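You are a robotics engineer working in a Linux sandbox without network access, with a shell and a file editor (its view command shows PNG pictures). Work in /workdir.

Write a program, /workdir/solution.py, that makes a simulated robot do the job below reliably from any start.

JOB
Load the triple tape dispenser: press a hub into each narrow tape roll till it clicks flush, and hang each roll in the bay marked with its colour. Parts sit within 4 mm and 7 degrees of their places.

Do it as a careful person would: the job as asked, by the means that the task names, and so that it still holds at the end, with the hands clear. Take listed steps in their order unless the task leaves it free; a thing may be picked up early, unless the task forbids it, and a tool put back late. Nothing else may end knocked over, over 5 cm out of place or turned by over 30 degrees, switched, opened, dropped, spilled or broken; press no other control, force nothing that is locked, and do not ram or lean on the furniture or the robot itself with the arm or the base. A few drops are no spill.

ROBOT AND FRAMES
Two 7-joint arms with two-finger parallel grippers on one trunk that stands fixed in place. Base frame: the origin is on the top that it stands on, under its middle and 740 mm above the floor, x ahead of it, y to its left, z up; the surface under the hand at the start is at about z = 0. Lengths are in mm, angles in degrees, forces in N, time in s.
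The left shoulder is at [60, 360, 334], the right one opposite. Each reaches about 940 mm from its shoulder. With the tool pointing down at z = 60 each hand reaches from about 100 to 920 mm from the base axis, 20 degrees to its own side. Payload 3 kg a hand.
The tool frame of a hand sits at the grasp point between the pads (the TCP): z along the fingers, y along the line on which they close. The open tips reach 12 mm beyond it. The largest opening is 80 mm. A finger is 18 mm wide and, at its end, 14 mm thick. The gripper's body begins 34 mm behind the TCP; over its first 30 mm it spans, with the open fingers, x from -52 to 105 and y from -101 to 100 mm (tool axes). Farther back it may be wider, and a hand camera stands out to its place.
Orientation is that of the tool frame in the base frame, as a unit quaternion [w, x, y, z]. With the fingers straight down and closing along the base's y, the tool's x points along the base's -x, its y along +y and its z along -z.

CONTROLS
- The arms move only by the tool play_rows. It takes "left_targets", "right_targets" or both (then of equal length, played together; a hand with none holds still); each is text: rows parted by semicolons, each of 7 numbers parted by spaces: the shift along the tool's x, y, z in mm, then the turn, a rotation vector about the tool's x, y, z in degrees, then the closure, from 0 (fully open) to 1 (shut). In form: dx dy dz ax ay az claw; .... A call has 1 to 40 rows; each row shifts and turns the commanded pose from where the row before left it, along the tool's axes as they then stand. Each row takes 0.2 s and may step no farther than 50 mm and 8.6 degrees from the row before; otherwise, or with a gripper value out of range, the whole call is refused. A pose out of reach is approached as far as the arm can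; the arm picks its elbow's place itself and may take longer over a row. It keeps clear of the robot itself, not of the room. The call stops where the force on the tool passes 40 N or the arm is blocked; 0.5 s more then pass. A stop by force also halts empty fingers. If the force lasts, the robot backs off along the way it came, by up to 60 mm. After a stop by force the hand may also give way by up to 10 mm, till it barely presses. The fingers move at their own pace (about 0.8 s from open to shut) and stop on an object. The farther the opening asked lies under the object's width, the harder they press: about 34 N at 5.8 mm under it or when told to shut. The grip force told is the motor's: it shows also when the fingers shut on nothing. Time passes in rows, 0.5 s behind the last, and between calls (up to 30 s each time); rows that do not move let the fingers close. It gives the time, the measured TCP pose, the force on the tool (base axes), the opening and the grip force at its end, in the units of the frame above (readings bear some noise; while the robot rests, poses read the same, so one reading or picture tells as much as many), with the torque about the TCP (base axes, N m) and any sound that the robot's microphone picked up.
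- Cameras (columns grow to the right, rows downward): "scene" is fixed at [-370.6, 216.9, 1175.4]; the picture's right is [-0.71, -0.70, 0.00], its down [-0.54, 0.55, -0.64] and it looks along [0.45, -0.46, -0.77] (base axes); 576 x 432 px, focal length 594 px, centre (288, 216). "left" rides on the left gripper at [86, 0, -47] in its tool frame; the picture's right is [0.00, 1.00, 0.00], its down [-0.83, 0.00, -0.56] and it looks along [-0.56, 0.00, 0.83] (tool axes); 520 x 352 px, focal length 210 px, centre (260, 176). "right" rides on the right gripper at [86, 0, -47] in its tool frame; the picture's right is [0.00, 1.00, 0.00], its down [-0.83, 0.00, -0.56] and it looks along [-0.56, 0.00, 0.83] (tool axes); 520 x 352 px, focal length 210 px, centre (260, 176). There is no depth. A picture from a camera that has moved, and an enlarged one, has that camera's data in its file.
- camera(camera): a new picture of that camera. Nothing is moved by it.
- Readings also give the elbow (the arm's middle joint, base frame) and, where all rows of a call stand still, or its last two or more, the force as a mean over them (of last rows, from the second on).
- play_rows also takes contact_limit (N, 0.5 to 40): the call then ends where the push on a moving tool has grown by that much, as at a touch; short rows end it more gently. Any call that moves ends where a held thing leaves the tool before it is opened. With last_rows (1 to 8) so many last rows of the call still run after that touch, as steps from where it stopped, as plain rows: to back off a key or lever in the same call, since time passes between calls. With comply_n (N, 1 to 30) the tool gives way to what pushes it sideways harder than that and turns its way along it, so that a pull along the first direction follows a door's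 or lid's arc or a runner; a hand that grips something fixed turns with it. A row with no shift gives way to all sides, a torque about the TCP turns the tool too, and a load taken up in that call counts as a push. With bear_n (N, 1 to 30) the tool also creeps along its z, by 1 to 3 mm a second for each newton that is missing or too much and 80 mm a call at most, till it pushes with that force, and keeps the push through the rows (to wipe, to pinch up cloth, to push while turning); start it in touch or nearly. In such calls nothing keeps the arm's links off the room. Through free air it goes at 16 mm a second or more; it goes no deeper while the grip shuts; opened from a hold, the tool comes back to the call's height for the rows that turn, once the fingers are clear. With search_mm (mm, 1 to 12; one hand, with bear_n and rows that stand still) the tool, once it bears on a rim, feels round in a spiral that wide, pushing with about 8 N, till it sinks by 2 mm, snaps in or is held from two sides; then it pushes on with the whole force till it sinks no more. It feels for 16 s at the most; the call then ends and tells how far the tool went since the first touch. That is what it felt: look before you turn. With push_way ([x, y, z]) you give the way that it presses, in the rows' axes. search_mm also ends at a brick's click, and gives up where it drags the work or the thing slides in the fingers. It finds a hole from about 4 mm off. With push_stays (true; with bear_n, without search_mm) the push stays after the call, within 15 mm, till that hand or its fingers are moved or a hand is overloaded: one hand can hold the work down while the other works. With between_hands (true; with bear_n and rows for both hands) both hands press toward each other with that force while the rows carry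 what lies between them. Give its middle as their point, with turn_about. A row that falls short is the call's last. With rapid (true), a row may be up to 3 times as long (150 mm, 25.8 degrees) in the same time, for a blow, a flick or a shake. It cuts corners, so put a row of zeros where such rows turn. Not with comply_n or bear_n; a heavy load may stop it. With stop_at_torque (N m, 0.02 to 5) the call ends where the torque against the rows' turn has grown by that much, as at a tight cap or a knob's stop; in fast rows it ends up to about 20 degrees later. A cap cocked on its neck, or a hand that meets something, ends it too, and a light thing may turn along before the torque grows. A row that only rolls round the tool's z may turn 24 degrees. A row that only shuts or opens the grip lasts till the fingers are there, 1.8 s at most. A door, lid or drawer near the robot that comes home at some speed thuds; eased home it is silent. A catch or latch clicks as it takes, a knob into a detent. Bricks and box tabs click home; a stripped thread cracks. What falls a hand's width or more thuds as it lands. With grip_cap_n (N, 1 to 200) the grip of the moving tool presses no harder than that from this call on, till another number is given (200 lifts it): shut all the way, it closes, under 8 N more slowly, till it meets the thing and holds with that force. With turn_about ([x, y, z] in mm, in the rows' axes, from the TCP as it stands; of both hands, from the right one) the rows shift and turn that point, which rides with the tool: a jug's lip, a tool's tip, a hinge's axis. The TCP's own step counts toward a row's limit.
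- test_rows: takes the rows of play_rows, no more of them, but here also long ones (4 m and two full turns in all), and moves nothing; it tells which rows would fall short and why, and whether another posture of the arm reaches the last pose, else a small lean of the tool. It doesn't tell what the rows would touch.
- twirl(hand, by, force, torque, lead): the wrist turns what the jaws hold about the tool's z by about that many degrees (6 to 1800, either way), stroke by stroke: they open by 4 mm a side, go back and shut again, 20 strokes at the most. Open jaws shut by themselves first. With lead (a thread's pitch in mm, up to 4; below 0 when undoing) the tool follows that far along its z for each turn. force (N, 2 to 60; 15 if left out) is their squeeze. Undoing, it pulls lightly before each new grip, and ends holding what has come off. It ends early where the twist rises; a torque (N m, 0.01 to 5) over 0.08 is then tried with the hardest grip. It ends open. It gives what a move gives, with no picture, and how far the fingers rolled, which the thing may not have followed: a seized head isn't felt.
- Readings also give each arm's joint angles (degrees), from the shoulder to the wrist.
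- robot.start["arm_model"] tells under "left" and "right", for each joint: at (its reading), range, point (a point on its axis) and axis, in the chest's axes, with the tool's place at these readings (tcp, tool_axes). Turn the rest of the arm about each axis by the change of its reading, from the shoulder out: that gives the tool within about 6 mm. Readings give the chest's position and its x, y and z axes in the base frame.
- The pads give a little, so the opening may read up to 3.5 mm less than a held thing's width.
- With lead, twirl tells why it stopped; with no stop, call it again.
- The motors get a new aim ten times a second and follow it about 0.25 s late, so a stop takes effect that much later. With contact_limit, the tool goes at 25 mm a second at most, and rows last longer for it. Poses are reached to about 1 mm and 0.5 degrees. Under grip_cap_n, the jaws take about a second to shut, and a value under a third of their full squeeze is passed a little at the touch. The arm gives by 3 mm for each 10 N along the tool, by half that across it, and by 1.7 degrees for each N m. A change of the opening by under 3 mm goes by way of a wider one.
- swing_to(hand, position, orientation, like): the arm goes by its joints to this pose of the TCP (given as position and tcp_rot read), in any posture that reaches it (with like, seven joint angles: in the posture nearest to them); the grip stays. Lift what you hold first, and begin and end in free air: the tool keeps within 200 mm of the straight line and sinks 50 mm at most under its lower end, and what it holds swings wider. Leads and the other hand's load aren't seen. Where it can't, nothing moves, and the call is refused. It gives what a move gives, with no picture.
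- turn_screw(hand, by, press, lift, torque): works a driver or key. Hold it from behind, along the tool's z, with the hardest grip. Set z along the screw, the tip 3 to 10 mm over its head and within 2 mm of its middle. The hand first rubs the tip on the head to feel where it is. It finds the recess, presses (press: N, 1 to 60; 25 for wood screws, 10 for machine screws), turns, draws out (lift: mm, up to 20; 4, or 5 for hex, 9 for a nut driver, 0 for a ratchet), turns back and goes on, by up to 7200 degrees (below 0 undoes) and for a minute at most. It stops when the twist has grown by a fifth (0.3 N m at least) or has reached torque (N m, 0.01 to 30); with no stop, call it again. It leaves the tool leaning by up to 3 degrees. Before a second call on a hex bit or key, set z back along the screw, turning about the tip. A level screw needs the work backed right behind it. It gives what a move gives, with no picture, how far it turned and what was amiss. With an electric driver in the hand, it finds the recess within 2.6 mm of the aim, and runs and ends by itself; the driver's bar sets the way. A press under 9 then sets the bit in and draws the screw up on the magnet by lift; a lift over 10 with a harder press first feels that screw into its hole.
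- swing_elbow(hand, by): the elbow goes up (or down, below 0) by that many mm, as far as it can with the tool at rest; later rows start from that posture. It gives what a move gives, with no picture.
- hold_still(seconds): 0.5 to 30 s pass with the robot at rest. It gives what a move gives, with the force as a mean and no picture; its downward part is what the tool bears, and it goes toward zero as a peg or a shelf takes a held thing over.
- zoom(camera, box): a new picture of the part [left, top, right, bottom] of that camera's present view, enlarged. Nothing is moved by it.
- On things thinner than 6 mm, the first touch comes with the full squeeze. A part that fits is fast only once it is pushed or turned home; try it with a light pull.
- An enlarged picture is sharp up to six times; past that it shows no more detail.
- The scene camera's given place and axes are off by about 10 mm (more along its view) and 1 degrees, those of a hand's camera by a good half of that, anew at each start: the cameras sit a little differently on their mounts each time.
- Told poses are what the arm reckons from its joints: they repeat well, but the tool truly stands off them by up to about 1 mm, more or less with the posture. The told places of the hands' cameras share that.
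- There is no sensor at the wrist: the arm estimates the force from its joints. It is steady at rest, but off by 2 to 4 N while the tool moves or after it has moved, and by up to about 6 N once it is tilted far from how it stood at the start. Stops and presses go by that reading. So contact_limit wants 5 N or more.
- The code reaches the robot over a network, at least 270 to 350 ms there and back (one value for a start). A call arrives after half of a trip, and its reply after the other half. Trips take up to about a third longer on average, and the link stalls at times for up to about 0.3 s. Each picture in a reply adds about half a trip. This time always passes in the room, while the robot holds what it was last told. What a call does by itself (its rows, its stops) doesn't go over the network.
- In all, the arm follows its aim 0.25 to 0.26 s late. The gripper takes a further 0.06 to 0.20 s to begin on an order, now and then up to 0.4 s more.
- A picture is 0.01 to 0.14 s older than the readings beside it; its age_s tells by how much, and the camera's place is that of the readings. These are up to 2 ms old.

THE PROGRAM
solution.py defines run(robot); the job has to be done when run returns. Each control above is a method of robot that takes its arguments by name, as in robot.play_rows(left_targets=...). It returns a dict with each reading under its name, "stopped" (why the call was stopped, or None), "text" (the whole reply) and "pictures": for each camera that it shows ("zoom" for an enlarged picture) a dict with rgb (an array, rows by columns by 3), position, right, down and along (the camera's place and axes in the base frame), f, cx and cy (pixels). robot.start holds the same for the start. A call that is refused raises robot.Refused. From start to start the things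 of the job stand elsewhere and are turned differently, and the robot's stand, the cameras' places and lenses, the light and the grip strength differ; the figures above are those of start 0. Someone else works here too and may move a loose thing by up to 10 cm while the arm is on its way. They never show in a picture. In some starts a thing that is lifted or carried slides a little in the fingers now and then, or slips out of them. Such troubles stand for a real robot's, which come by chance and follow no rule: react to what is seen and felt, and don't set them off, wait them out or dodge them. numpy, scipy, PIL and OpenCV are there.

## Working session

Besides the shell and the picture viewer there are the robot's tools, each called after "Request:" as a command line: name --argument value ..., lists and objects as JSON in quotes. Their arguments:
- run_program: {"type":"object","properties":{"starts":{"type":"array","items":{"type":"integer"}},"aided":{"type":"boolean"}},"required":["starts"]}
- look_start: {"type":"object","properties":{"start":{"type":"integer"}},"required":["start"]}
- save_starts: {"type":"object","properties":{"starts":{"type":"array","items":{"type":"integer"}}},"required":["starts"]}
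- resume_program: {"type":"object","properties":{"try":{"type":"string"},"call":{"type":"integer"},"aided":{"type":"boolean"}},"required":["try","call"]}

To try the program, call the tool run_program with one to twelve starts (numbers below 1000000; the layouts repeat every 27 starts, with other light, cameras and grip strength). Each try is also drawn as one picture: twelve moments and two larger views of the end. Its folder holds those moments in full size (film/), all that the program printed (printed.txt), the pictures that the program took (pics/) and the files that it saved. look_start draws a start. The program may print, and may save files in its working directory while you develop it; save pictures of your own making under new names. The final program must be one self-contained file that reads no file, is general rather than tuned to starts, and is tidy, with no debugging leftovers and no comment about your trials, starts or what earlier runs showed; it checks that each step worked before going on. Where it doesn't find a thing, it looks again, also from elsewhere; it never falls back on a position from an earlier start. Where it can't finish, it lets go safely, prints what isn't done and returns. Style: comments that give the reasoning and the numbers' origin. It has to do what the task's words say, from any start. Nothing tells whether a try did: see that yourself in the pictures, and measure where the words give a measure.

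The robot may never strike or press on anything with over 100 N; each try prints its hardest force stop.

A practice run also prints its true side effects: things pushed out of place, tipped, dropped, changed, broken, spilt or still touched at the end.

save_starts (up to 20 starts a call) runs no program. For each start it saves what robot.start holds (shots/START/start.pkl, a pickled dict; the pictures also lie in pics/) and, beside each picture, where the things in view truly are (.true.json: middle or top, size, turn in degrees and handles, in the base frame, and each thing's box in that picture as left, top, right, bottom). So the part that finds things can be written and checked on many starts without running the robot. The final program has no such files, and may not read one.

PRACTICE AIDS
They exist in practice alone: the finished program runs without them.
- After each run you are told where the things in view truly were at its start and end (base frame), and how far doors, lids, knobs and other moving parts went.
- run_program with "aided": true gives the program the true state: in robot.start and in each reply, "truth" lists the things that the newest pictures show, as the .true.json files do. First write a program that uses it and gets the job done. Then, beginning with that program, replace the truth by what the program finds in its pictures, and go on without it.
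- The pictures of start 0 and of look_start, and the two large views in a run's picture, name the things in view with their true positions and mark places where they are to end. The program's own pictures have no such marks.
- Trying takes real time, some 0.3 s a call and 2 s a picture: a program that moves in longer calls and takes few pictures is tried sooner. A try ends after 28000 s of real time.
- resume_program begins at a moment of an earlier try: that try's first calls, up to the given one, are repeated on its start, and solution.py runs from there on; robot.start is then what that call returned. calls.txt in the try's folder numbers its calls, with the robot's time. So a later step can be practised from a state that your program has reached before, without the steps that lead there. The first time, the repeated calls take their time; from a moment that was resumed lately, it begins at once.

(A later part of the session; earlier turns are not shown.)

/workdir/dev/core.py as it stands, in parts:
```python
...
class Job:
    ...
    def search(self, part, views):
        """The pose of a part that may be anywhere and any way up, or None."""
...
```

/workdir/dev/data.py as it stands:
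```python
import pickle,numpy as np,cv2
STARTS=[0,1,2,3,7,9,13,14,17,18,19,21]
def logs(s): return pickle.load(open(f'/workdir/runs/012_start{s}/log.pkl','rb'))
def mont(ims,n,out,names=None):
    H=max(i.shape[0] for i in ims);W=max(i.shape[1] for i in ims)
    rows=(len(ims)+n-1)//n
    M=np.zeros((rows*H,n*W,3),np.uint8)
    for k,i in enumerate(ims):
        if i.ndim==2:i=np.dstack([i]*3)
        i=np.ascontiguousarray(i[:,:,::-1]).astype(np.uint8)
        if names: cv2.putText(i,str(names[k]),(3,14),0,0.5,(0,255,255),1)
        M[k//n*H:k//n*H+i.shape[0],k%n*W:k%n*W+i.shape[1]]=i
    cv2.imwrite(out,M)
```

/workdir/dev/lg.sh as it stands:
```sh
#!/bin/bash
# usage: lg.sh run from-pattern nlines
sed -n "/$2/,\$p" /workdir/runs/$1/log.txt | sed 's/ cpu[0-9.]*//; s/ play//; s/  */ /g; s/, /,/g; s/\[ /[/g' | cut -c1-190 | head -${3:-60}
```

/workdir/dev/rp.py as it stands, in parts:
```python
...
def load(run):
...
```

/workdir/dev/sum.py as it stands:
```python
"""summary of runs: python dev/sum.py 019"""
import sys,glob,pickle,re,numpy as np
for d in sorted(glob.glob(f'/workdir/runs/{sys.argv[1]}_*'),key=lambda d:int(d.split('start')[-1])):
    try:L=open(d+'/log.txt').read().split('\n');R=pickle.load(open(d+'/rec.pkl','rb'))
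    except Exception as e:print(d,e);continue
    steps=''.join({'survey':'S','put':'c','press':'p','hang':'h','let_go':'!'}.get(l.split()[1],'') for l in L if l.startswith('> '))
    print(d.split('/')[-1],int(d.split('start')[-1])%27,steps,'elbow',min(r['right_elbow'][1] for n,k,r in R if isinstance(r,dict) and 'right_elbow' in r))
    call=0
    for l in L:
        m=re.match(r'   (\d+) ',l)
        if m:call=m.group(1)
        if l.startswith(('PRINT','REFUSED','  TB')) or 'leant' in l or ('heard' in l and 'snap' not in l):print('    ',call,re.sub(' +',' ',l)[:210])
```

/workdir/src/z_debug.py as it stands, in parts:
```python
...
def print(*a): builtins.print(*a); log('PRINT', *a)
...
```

View /tmp/a.png

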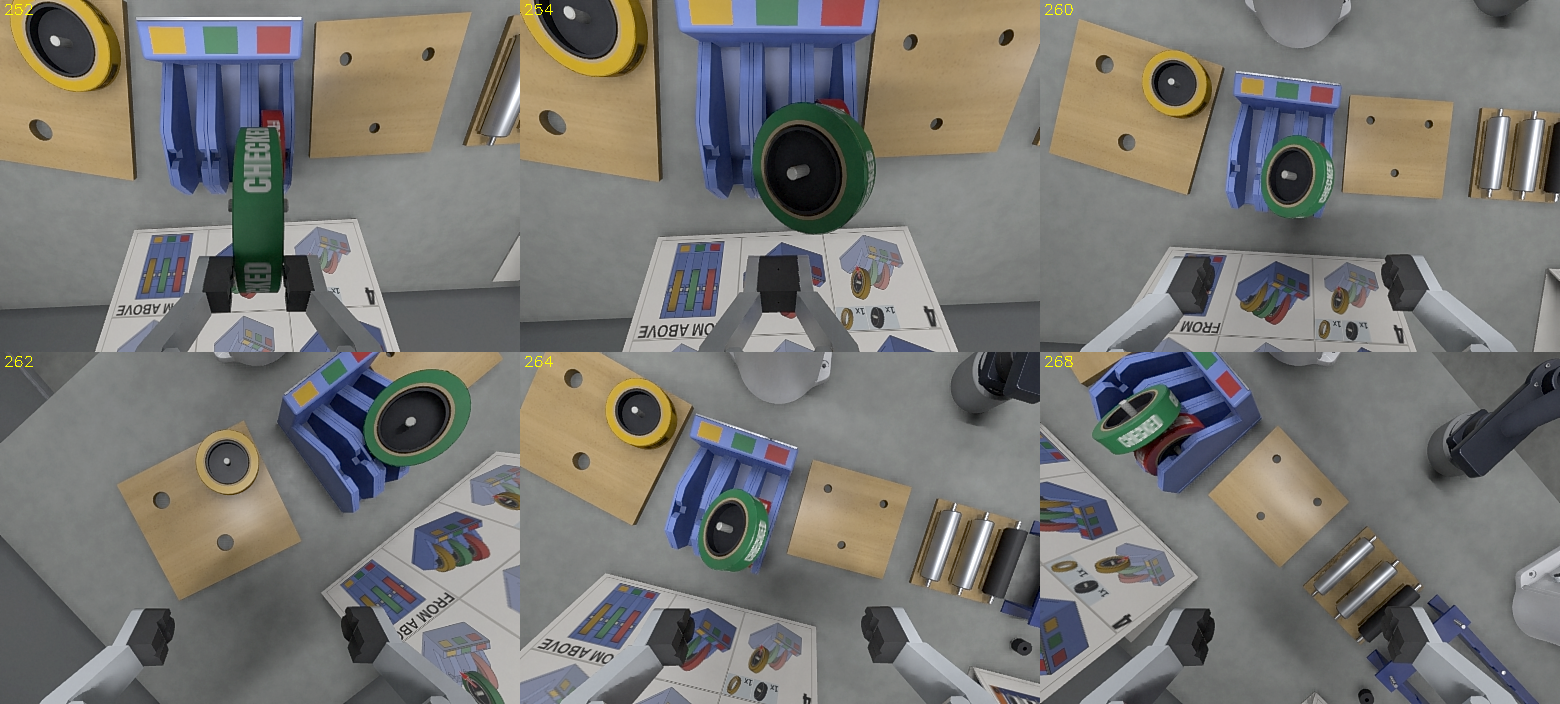

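```bash
cd /workdir && dev/lg.sh 029_start152 '^   108 ' 30 | grep -v "jaws\|swin" | cut -c1-170; echo ...; dev/lg.sh 029_start152 '^   138 ' 24 | grep -v "jaws\|swin" | cut -c1-170; echo ...;  dev/lg.sh 029_start152 '^   237 ' 72 | grep -v "go r\|jaws\|swin\|gather" | cut -c1-200; python dev/rp.py 029_start152 114 140 146 241 $(grep -E "^   2(5[6-9]|6[0-4]) camera" runs/029_start152/log.txt | awk '{print $1}' | tail -2)
```

```text
 108 push_home r t239.1 [351.5,-524.1,41.5] F [0,1,4] op 9.0 q [-25,11,-4,163,-2,10,-17] 
 110 go r t241.7 [352.3,-523.8,90.3] F [1,2,-1] op 28.1 q [-24,0,-5,165,-4,20,-16] 
< push_home red[350.3 -523.8 24. ]t0.0 = None grip None
< press hub[350.3 -523.4 23.5]t0.4 red[350.3 -523.8 24. ]t0.0 = None grip None
> press hub[327.4 232.4 26.8]t46.0 green[233. -601.7 24. ]t0.0 P[6.4 0. 17.7]t20.0
> grasp hub[327.4 232.4 26.8]t46.0 P[6.4 0. 17.7]t20.0
 111 go r t250.5 [471.3,-35.5,260.1] F [0,0,1] op 28.1 q [14,12,28,113,-13,75,-14] 
 113 go r t257.0 [320.5,288.9,164.3] F [2,0,2] op 28.1 q [66,58,12,52,-20,96,-18] 
 114 camera
 TRUE narrow red tape roll [351.0,-524.0,24.0] 60.0 0
 TRUE tape hub [351.0,-524.0,24.0] 16.0 0
 fit find 1 hub_outline [P[328.9 224.5 18.8]t40.6,0.39]
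> search hub[327.4 232.4 26.8]t46.0 [V]
 fit search 1 hub_outline [P[286.1 236.3 60.6]t88.5,0.51]
 fit search 1 hub_outline [P[313.1 236. 58.2]t87.2,0.51]
 fit search 1 hub_outline [P[279.3 235.1 44.6]t86.9,0.60]
< search hub[327.4 232.4 26.8]t46.0 = P[279.3 235.1 44.6]t86.9 grip None
PRINT Setback: a hub has moved
> let_go
 115 g hold r t260.3 [320.2,288.9,164.0] F [1,0,2] op 28.1 q [66,58,12,52,-20,96,-18] 
 117 go r t262.9 [319.7,295.5,212.5] F [1,0,0] op 35.9 q [67,59,11,42,-20,104,-20] 
< let_go = None grip None
> press hub[70.7 -173.9 21. ]t0.0 yellow[224. -462.1 24. ]t0.0 P[-14.5 0. 14.5]t45.0
> grasp hub[70.7 -173.9 21. ]t0.0 P[-14.5 0. 14.5]t45.0
 119 go r t269.7 [319.8,293.1,271.3] F [2,1,0] op 28.1 q [83,68,-46,24,27,116,-33] 
 120 go r t270.8 [319.6,293.2,271.4] F [2,1,1] op 28.1 q [84,67,-46,26,27,115,-33] 
...
 138 camera
 fit find 1 hub_outline [P[71.4 -173.9 22.7]t1.8,0.94]
 fit find 1 hub_outline [P[71.8 -173.8 24. ]t0.0,0.89]
 139 go r t308.0 [81.0,-168.1,89.9] F [2,0,2] op 28.1 q [58,-1,7,168,30,56,9] 
 140 camera
 TRUE tape hub [164.0,-163.0,21.0] 61.0 9
 fit grasp 2 hub_outline [P[71.5 -173.9 23.2]t0.6,0.61]
 fit grasp 2 hub_outline [P[71.7 -173.7 24. ]t0.0,0.63]
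 fit grasp 1 hub_outline [P[71.3 -173.4 24. ]t0.0,0.25]
PRINT Setback: a hub has moved
> let_go
 141 g hold r t310.6 [81.2,-168.1,89.9] F [1,0,2] op 28.1 q [58,-1,7,168,30,56,9] 
 143 go r t313.2 [90.4,-162.5,136.5] F [0,0,-1] op 35.9 q [56,-12,6,167,26,67,13] 
< let_go = None grip None
> press hub[71.8 -173.8 24. ]t0.0 green[233.3 -601.8 24. ]t0.0 P[-14.5 0. 14.5]t45.0
> grasp hub[71.8 -173.8 24. ]t0.0 P[-14.5 0. 14.5]t45.0
 145 go r t316.6 [133.4,-138.9,149.8] F [0,-2,1] op 28.1 q [53,-7,4,160,21,71,13] 
 146 camera
 TRUE tape hub [167.0,-163.0,21.0] 62.0 16
 fit find 1 hub_outline [P[78.8 -174.8 54. ]t7.4,0.45]
> search hub[71.8 -173.8 24. ]t0.0 [V]
 fit search 1 hub_outline [P[-26.5 11.6 25. ]t23.6,0.42]
...
< put = None grip None
> press hub[353.8 -536.9 10.4]t8.1 yellow[223.9 -462.1 24. ]t0.0 P[-14.5 0. 14.5]t45.0
> grasp hub[353.8 -536.9 10.4]t8.1 P[-14.5 0. 14.5]t45.0
 241 camera
 TRUE narrow red tape roll [258.0,-626.0,66.0] -134.0 90
 TRUE tape hub [258.0,-626.0,66.0] -134.0 90
 fit find 1 hub_outline [P[346. -541.9 -1.9]t30.5,0.38]
> search hub[353.8 -536.9 10.4]t8.1 [V]
 fit search 1 hub_outline [P[451.9 -401.9 88.3]t73.9,0.68]
 fit search 1 hub_outline [P[451.1 -397.7 83.2]t68.4,0.59]
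 fit search 1 hub_outline [P[241.1 -465.4 62.1]t77.5,0.61]
< search hub[353.8 -536.9 10.4]t8.1 = P[451.9 -401.9 88.3]t73.9 grip None
PRINT Setback: a hub is no longer where it was
> let_go
 242 g hold r t540.7 [411.0,-558.4,142.4] F [1,1,0] op 27.7 q [-28,17,0,126,-4,77,6] 
< let_go = None grip None
> survey [] 30
 247 camera
 249 camera
 251 camera
 fit hanging 3 outline [P[366.4 -272.1 69.9]t89.5,0.64]
 254 camera
 fit hanging 4 outline [P[366.4 -272.1 70.2]t89.3,0.65]
> search the red roll [V,V,V,V]
 fit search 2 outline [P[258.6 -625.2 66.8]t89.8,0.84]
 fit search 2 outline [P[258.5 -625.7 66. ]t90.0,0.82]
 fit search 2 outline [P[258.5 -625.3 66.7]t89.9,0.82]
 fit search 2 outline [P[258.5 -625.7 66. ]t90.0,0.82]
 fit search 3 outline [P[258.5 -625.3 66.8]t89.8,0.86]
 fit search 3 outline [P[258.5 -625.9 66. ]t90.0,0.85]
< search the red roll = P[258.5 -625.9 66. ]t90.0 grip None
> search a hub [V,V,V,V]
 fit search 3 hub_outline [P[469. -348. 38.1]t30.5,0.64]
 fit search 3 hub_outline [P[335.9 248.3 33.8]t58.1,0.49]
 fit search 2 hub_outline [P[-62.6 9.1 58.9]t70.6,0.37]
< search a hub = P[469. -348. 38.1]t30.5 grip None
< survey = None grip None
 BENCH [red[258.5 -625.9 66. ]t90.0,green[366.4 -272.1 70.2]t89.3,yellow[223.9 -461.9 24. ]t0.0,hub[469. -348. 38.1]t30.5] P[332.3 -275.3 0. ]t0.0 P[289.9 -526.9 0. ]t0.0 P[518.1 -234.7 0. ]
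> press hub[469. -348. 38.1]t30.5 yellow[223.9 -461.9 24. ]t0.0 P[11.4 0. 16.2]t35.0
> grasp hub[469. -348. 38.1]t30.5 P[11.4 0. 16.2]t35.0
 257 camera
 fit find 1 hub_outline [P[468.2 -347.9 35.7]t30.5,0.63]
 259 camera
 fit grasp 2 hub_outline [P[468.7 -347.9 36.7]t29.1,0.57]
 fit grasp 1 hub_outline [P[468.9 -347.9 36.7]t29.1,0.49]
 260 feel r t582.9 [478.6,-348.6,55.1] F [2,0,1] op 27.7 q [14,16,-7,150,55,15,-60] 
< grasp hub[468.7 -347.9 36.7]t29.1 = None grip P[11.8 -0. 17.7]t35.1
 264 camera
 TRUE tape hub [350.0,-348.0,154.0] 164.0 37
 fit find 1 outline [P[223. -462.3 23.6]t0.1,0.79]
```

View /tmp/a.png

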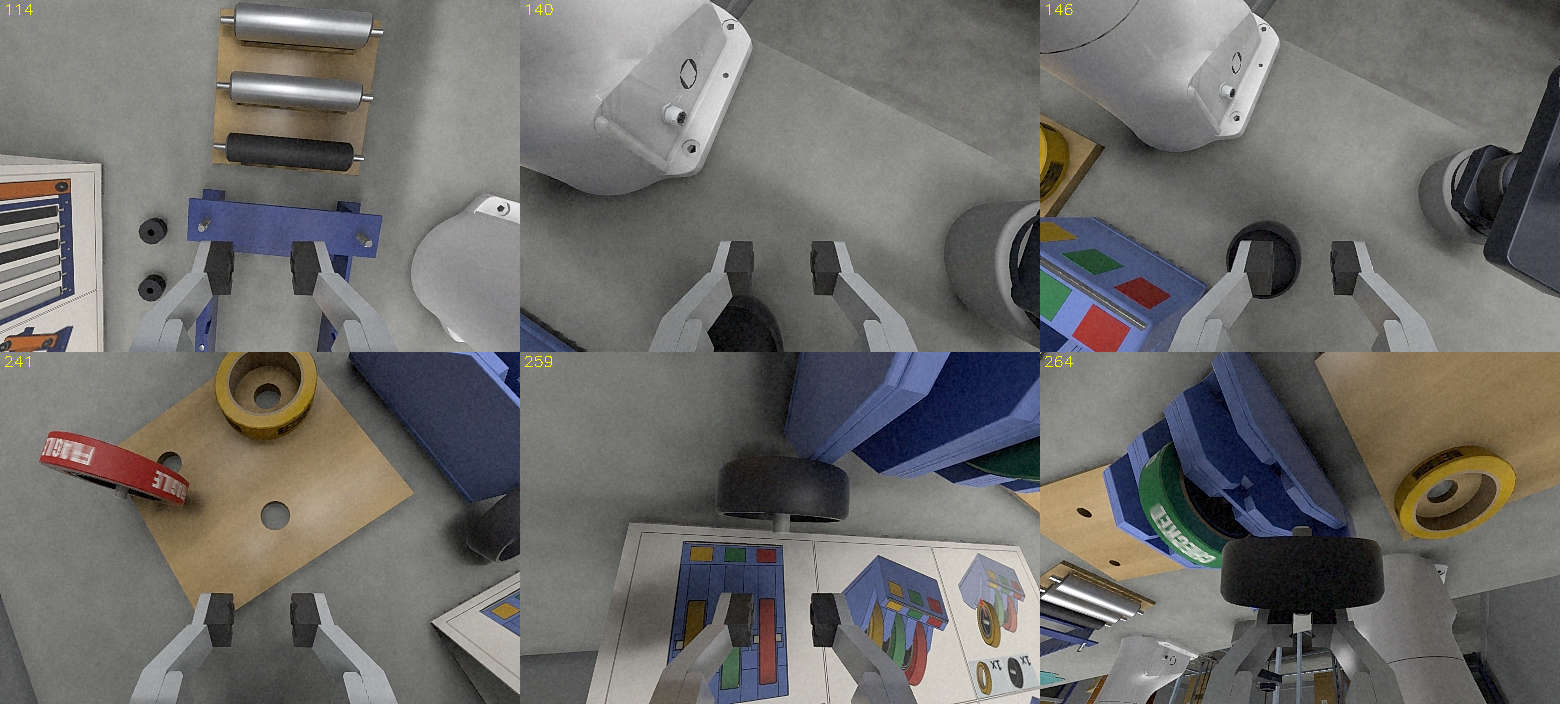

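```bash
cd /workdir && dev/lg.sh 029_start152 '^   264 ' 14 | cut -c1-170; grep BENCH runs/029_start146/log.txt | tail -1 | cut -c1-250;  python dev/rp.py 029_start146 $(grep -E "camera" runs/029_start146/log.txt | awk '{print $1}' | tail -4); python dev/sum.py 029 | grep "^029\|leant"; python - <<'E'
import pickle
R=pickle.load(open('/workdir/runs/029_start157/rec.pkl','rb'));last={}
for i,(n,k,r) in enumerate(R):
    if isinstance(r,dict) and n=='camera':
        for t in r['truth']:
            if t['name']=='tape loading leaflet':
                if last.get(t['name'])!=t['centre']:last[t['name']]=t['centre'];print(last.get('i'),i,t['name'],t['centre'],t['yaw'])
                last['i']=i
E
```

```text
 264 camera
 TRUE tape hub [350.0,-348.0,154.0] 164.0 37
 fit find 1 outline [P[223. -462.3 23.6]t0.1,0.79]
 fit find 1 outline [P[223.5 -462.2 24. ]t0.0,0.78]
 fit check_seat 1 outline [P[223.5 -462.2 24. ]t0.0,0.78]
 fit check_seat 1 hole_outline [P[223.7 -461.7 12. ]t0.0,0.62]
> check_grip V
 fit check_grip 1 hub_outline [P[349.4 -348. 154.9]t36.3,0.74]
 fit check_grip 1 hub_outline [P[346.9 -346.5 156.8]t17.8,0.47]
 fit check_grip 1 hub_outline [P[348.9 -347.9 157.1]t14.8,0.54]
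 fit check_grip 1 hub_outline [P[349.5 -348.1 154.9]t36.5,0.73]
< check_grip = None grip P[11.4 0.1 21.1]t46.2
PRINT Setback: there is no room for the hand with the yellow roll
> let_go
  BENCH [red[ 342.6 -265.2   70.5]t89.9,green[ 237.9 -677.1   24. ]t0.0,yellow[ 360.9 -603.5   24. ]t0.0,hub[ 432.4 -378.2   45.6]t49.9,hub[ 428.4 -251.8   38.1]t68.2] P[ 308.4 -314.1    0. ]t0.0 P[ 298.9 -603.     0. ]t0.0 P[ 464.6 -255.     0. ]t0.
029_start135 0 S!!c!Sccp!Sppp!Spchch!S!S!S!S!S!S!S!S! elbow -581.8
029_start137 2 Sccp!Spp!SppchchchS elbow -424.9
029_start138 3 ScccpppchchchS elbow -428.0
029_start141 6 Sccp!Spp!Spcp!p!SpchchchS elbow -432.2
029_start143 8 Scc!!cpppchchch!Sc!S!S!S!S!S!S!S! elbow -409.0
029_start146 11 Scccp!Spp!Schcccc!Scccc!Scccc!Scccc!S!Scccc!S!S!S!S!S!S!S!S! elbow -562.1
029_start148 13 Scccp!Spp!Spcp!Spchc!Sc!SchchS elbow -494.8
029_start150 15 Scccp!Sp!Spp!Spp!Spch!SchchS elbow -588.2
029_start152 17 Scccp!Spp!p!Sp!p!p!Spchcp!Sp!!!!!!!! elbow -540.8
029_start154 19 SccpppchchchS elbow -396.0
029_start157 22 Sccp!Sp!Sp!Spp!Spp!SpchchchS elbow -583.9
029_start161 26 Sccc!Scp!Spp!Spp!Spchch!Shch!SchS elbow -426.7
None 10 tape loading leaflet [614.0, -370.0, 133.0] -90.0
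170 191 tape loading leaflet [635.0, -371.0, 133.0] -87.0
```

View /tmp/a.png

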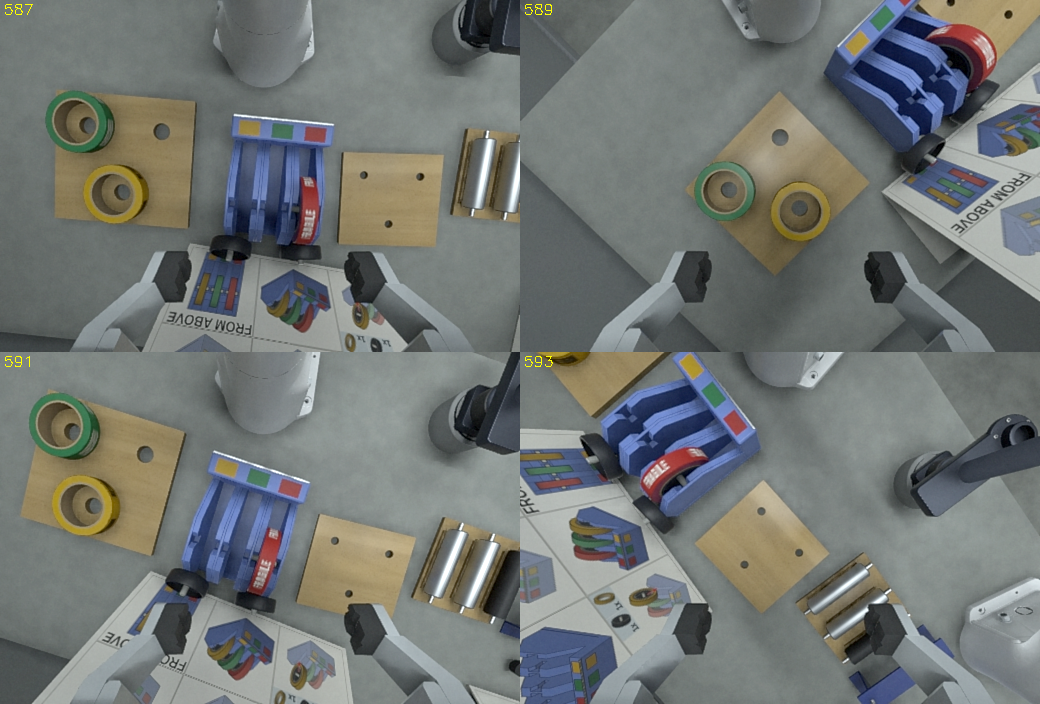

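```bash
cd /workdir && dev/lg.sh 029_start157 '^   170 ' 60 | grep -v "jaws\|gather\|search\|fit" | cut -c1-170 | head -42
```

```text
 170 camera
 171 feel r t384.7 [465.6,-408.7,40.7] F [1,-1,-1] op 28.2 q [100,-40,-126,147,-118,22,-101] 
< grasp hub[465.9 -409.4 21. ]t0.0 = None grip P[-6.4 0.7 18.7]t20.0
 173 go r t388.0 [460.6,-408.9,90.1] F [0,1,0] op 9.0 q [94,-27,-119,152,-105,14,-108] 
 174 go r t391.7 [569.4,-421.8,149.7] F [0,0,0] op 9.0 q [98,-29,-113,140,-70,20,-137] 
 175 travel swin r t396.1 [569.2,-422.1,149.7] F [0,0,0] op 9.0 q [-9,9,4,147,13,4,-199] 
 176 go r t401.2 [447.1,-512.4,329.7] F [1,0,-1] op 9.0 q [-40,-33,22,155,1,40,-144] 
 177 travel swin r t402.9 [447.4,-512.6,329.6] F [1,0,0] op 9.0 q [-17,-31,-2,154,-19,42,-130] 
 178 go r t411.7 [222.1,-802.5,331.4] F [0,0,0] op 9.0 q [-56,-1,-13,117,-3,84,-7] 
 179 go r t414.0 [203.4,-811.9,193.1] F [0,0,0] op 9.0 q [-57,10,-16,126,2,65,-4] 
 180 camera
 TRUE tape hub [203.0,-811.0,170.0] -80.0 0
> check_grip V
< check_grip = None grip P[-7. 0.1 20.4]t24.4
 181 go r t416.4 [194.6,-728.2,93.3] F [-1,-1,1] op 9.0 q [-60,13,-10,141,2,51,-2] 
 182 camera
 TRUE tape hub [193.0,-726.0,71.0] -80.0 4
> check_grip V
< check_grip = None grip P[-7.4 0.1 20.9]t24.5
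 183 feel r t421.2 [192.2,-722.8,47.0] F [0,0,4] op 9.0 q [-60,20,-9,141,5,44,-4] ['heard: snap']
> push_home green[191.3 -720.5 24. ]t0.0
 184 push_home r t423.6 [192.2,-722.9,47.0] F [-1,2,12] op 9.0 q [-60,20,-9,141,5,44,-4] 
 185 push_home r t424.6 [192.2,-722.9,47.0] F [0,-1,2] op 9.0 q [-60,20,-9,141,5,44,-4] 
 187 go r t427.4 [193.9,-728.9,95.9] F [1,-2,1] op 27.8 q [-59,13,-11,140,3,52,-3] 
< push_home green[191.3 -720.5 24. ]t0.0 = None grip None
< press hub[191.7 -721. 24.8]t1.2 green[191.3 -720.5 24. ]t0.0 = None grip None
> press hub[236.4 -204.1 24. ]t0.0 yellow[167.2 -583.6 24. ]t0.0 P[-9.7 0. 16.9]t30.0
> grasp hub[236.4 -204.1 24. ]t0.0 P[-9.7 0. 16.9]t30.0
 188 go r t433.2 [362.0,-297.4,163.0] F [0,-2,0] op 27.8 q [-13,-8,27,152,1,63,-5] 
 189 travel swin r t435.2 [362.5,-297.5,162.7] F [0,0,1] op 27.8 q [8,-7,5,152,-2,63,-3] 
 190 go r t437.0 [266.8,-166.9,165.2] F [1,-1,0] op 27.8 q [29,-11,16,156,-1,64,-6] 
 191 camera
 TRUE tape hub [191.0,-721.0,24.0] -80.0 0
 192 go r t439.0 [241.1,-197.9,91.6] F [0,0,0] op 27.8 q [28,-2,16,164,-3,48,-4] 
 193 camera
 194 feel r t442.8 [236.7,-204.0,43.3] F [0,1,0] op 27.8 q [27,9,14,164,-10,39,1] 
< grasp hub[236.8 -204.2 24. ]t0.0 = None grip P[-9.5 -0.3 16.7]t30.1
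 196 go r t446.0 [241.2,-198.5,92.4] F [0,0,-2] op 9.0 q [28,-3,16,164,-4,48,-4] 
 197 travel r t449.7 [314.0,-536.2,176.1] F [1,0,1] op 16.0 q [-14,-8,-21,151,-2,67,3] 
```

```bash
cd /workdir && dev/lg.sh 029_start157 '^   161 ' 40 | grep -v "jaws\|gather\|search\|fit" | cut -c1-230 | head -18; grep -h swin runs/02[5-9]*/log.txt | python -c "
import sys,re,numpy as np
q=np.array([eval(re.search(r' q (\[.*?\])',l).group(1)) for l in sys.stdin if ' swin r' in l]);print(len(q),np.percentile(abs(q[:,2]),[50,90,95,99,100]));print(q[abs(q[:,2])>20])"; grep -h REFUSED runs/02[5-9]*/log.txt | cut -c1-200 | sort | uniq -c
```

```text
 161 travel swin r t369.0 [443.5,-371.9,173.2] F [1,0,0] op 28.2 q [-3,-13,-3,170,-18,3,-162] 
 162 go r t370.0 [448.1,-375.8,169.0] F [0,0,1] op 28.2 q [9,-12,-16,170,-14,2,-174] 
 163 camera
 164 go r t372.5 [479.1,-412.1,186.4] F [0,0,0] op 28.2 q [14,-11,-25,164,-10,6,-182] 
 165 travel swin r t374.1 [479.0,-412.0,186.6] F [0,0,1] op 28.2 q [-4,-10,-1,164,13,6,-198] 
 166 go r t375.1 [500.5,-414.6,171.5] F [-1,0,1] op 28.2 q [-1,-4,-4,160,17,5,-201] 
 167 travel swin r t376.1 [500.7,-414.7,172.0] F [-1,0,1] op 28.2 q [-1,-4,-4,160,17,5,-201] 
 168 go r t377.1 [479.3,-412.3,158.2] F [1,0,0] op 28.2 q [3,-4,-6,163,25,1,-208] 
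 169 go r t381.2 [461.3,-410.1,87.6] F [1,0,-1] op 28.2 q [94,-27,-120,152,-105,14,-108] 
 170 camera
 171 feel r t384.7 [465.6,-408.7,40.7] F [1,-1,-1] op 28.2 q [100,-40,-126,147,-118,22,-101] 
< grasp hub[465.9 -409.4 21. ]t0.0 = None grip P[-6.4 0.7 18.7]t20.0
 173 go r t388.0 [460.6,-408.9,90.1] F [0,1,0] op 9.0 q [94,-27,-119,152,-105,14,-108] 
 174 go r t391.7 [569.4,-421.8,149.7] F [0,0,0] op 9.0 q [98,-29,-113,140,-70,20,-137] 
 175 travel swin r t396.1 [569.2,-422.1,149.7] F [0,0,0] op 9.0 q [-9,9,4,147,13,4,-199] 
 176 go r t401.2 [447.1,-512.4,329.7] F [1,0,-1] op 9.0 q [-40,-33,22,155,1,40,-144] 
 177 travel swin r t402.9 [447.4,-512.6,329.6] F [1,0,0] op 9.0 q [-17,-31,-2,154,-19,42,-130] 
 178 go r t411.7 [222.1,-802.5,331.4] F [0,0,0] op 9.0 q [-56,-1,-13,117,-3,84,-7] 
916 [ 1.  5.  9. 30. 33.]
[[ -18    0  -28  140    3   53    1]
 [ -20    0  -30  140    3   52    1]
 [ -21    1  -31  140    4   51    1]
 [ -67  -26   29  154   14   51  -92]
 [  -1   -1   26  147    0   70   -1]
 [   1    0   28  146    0   70   -1]
 [   3    0   30  146   -1   71    0]
 [   5    1   32  145   -2   72    0]
 [  21    1   29  116    0   92    0]
 [  19    1  -26  146   -3   78   -3]
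 [  16    1  -28  146   -3   78   -3]
 [  14    1  -30  146   -2   78   -3]
 [ -14   -1  -29  150   49   52 -141]
 [  58    1  -25  116    1   63   33]
 [  19    0   32  145    1   35  -17]
 [  20    1   33  139   -2   46  -13]
 [-118   -1   27  142   36   52 -129]
 [  -6    0  -28  142    1   68    1]
 [  -8    0  -30  141    1   68    1]
 [   3   -1  -28  119    0   92    0]
 [   2    0  -29  118    0   92    0]
 [   7    1   29  119    0   83    1]
 [  20    0   28  146    0   34   -7]
 [  21    0   30  145    0   34   -6]
 [  22    1   31  144   -1   35   -6]
 [  10   -1   29  119   16   88   28]
 [  11    1   30  118   18   86   34]]
```

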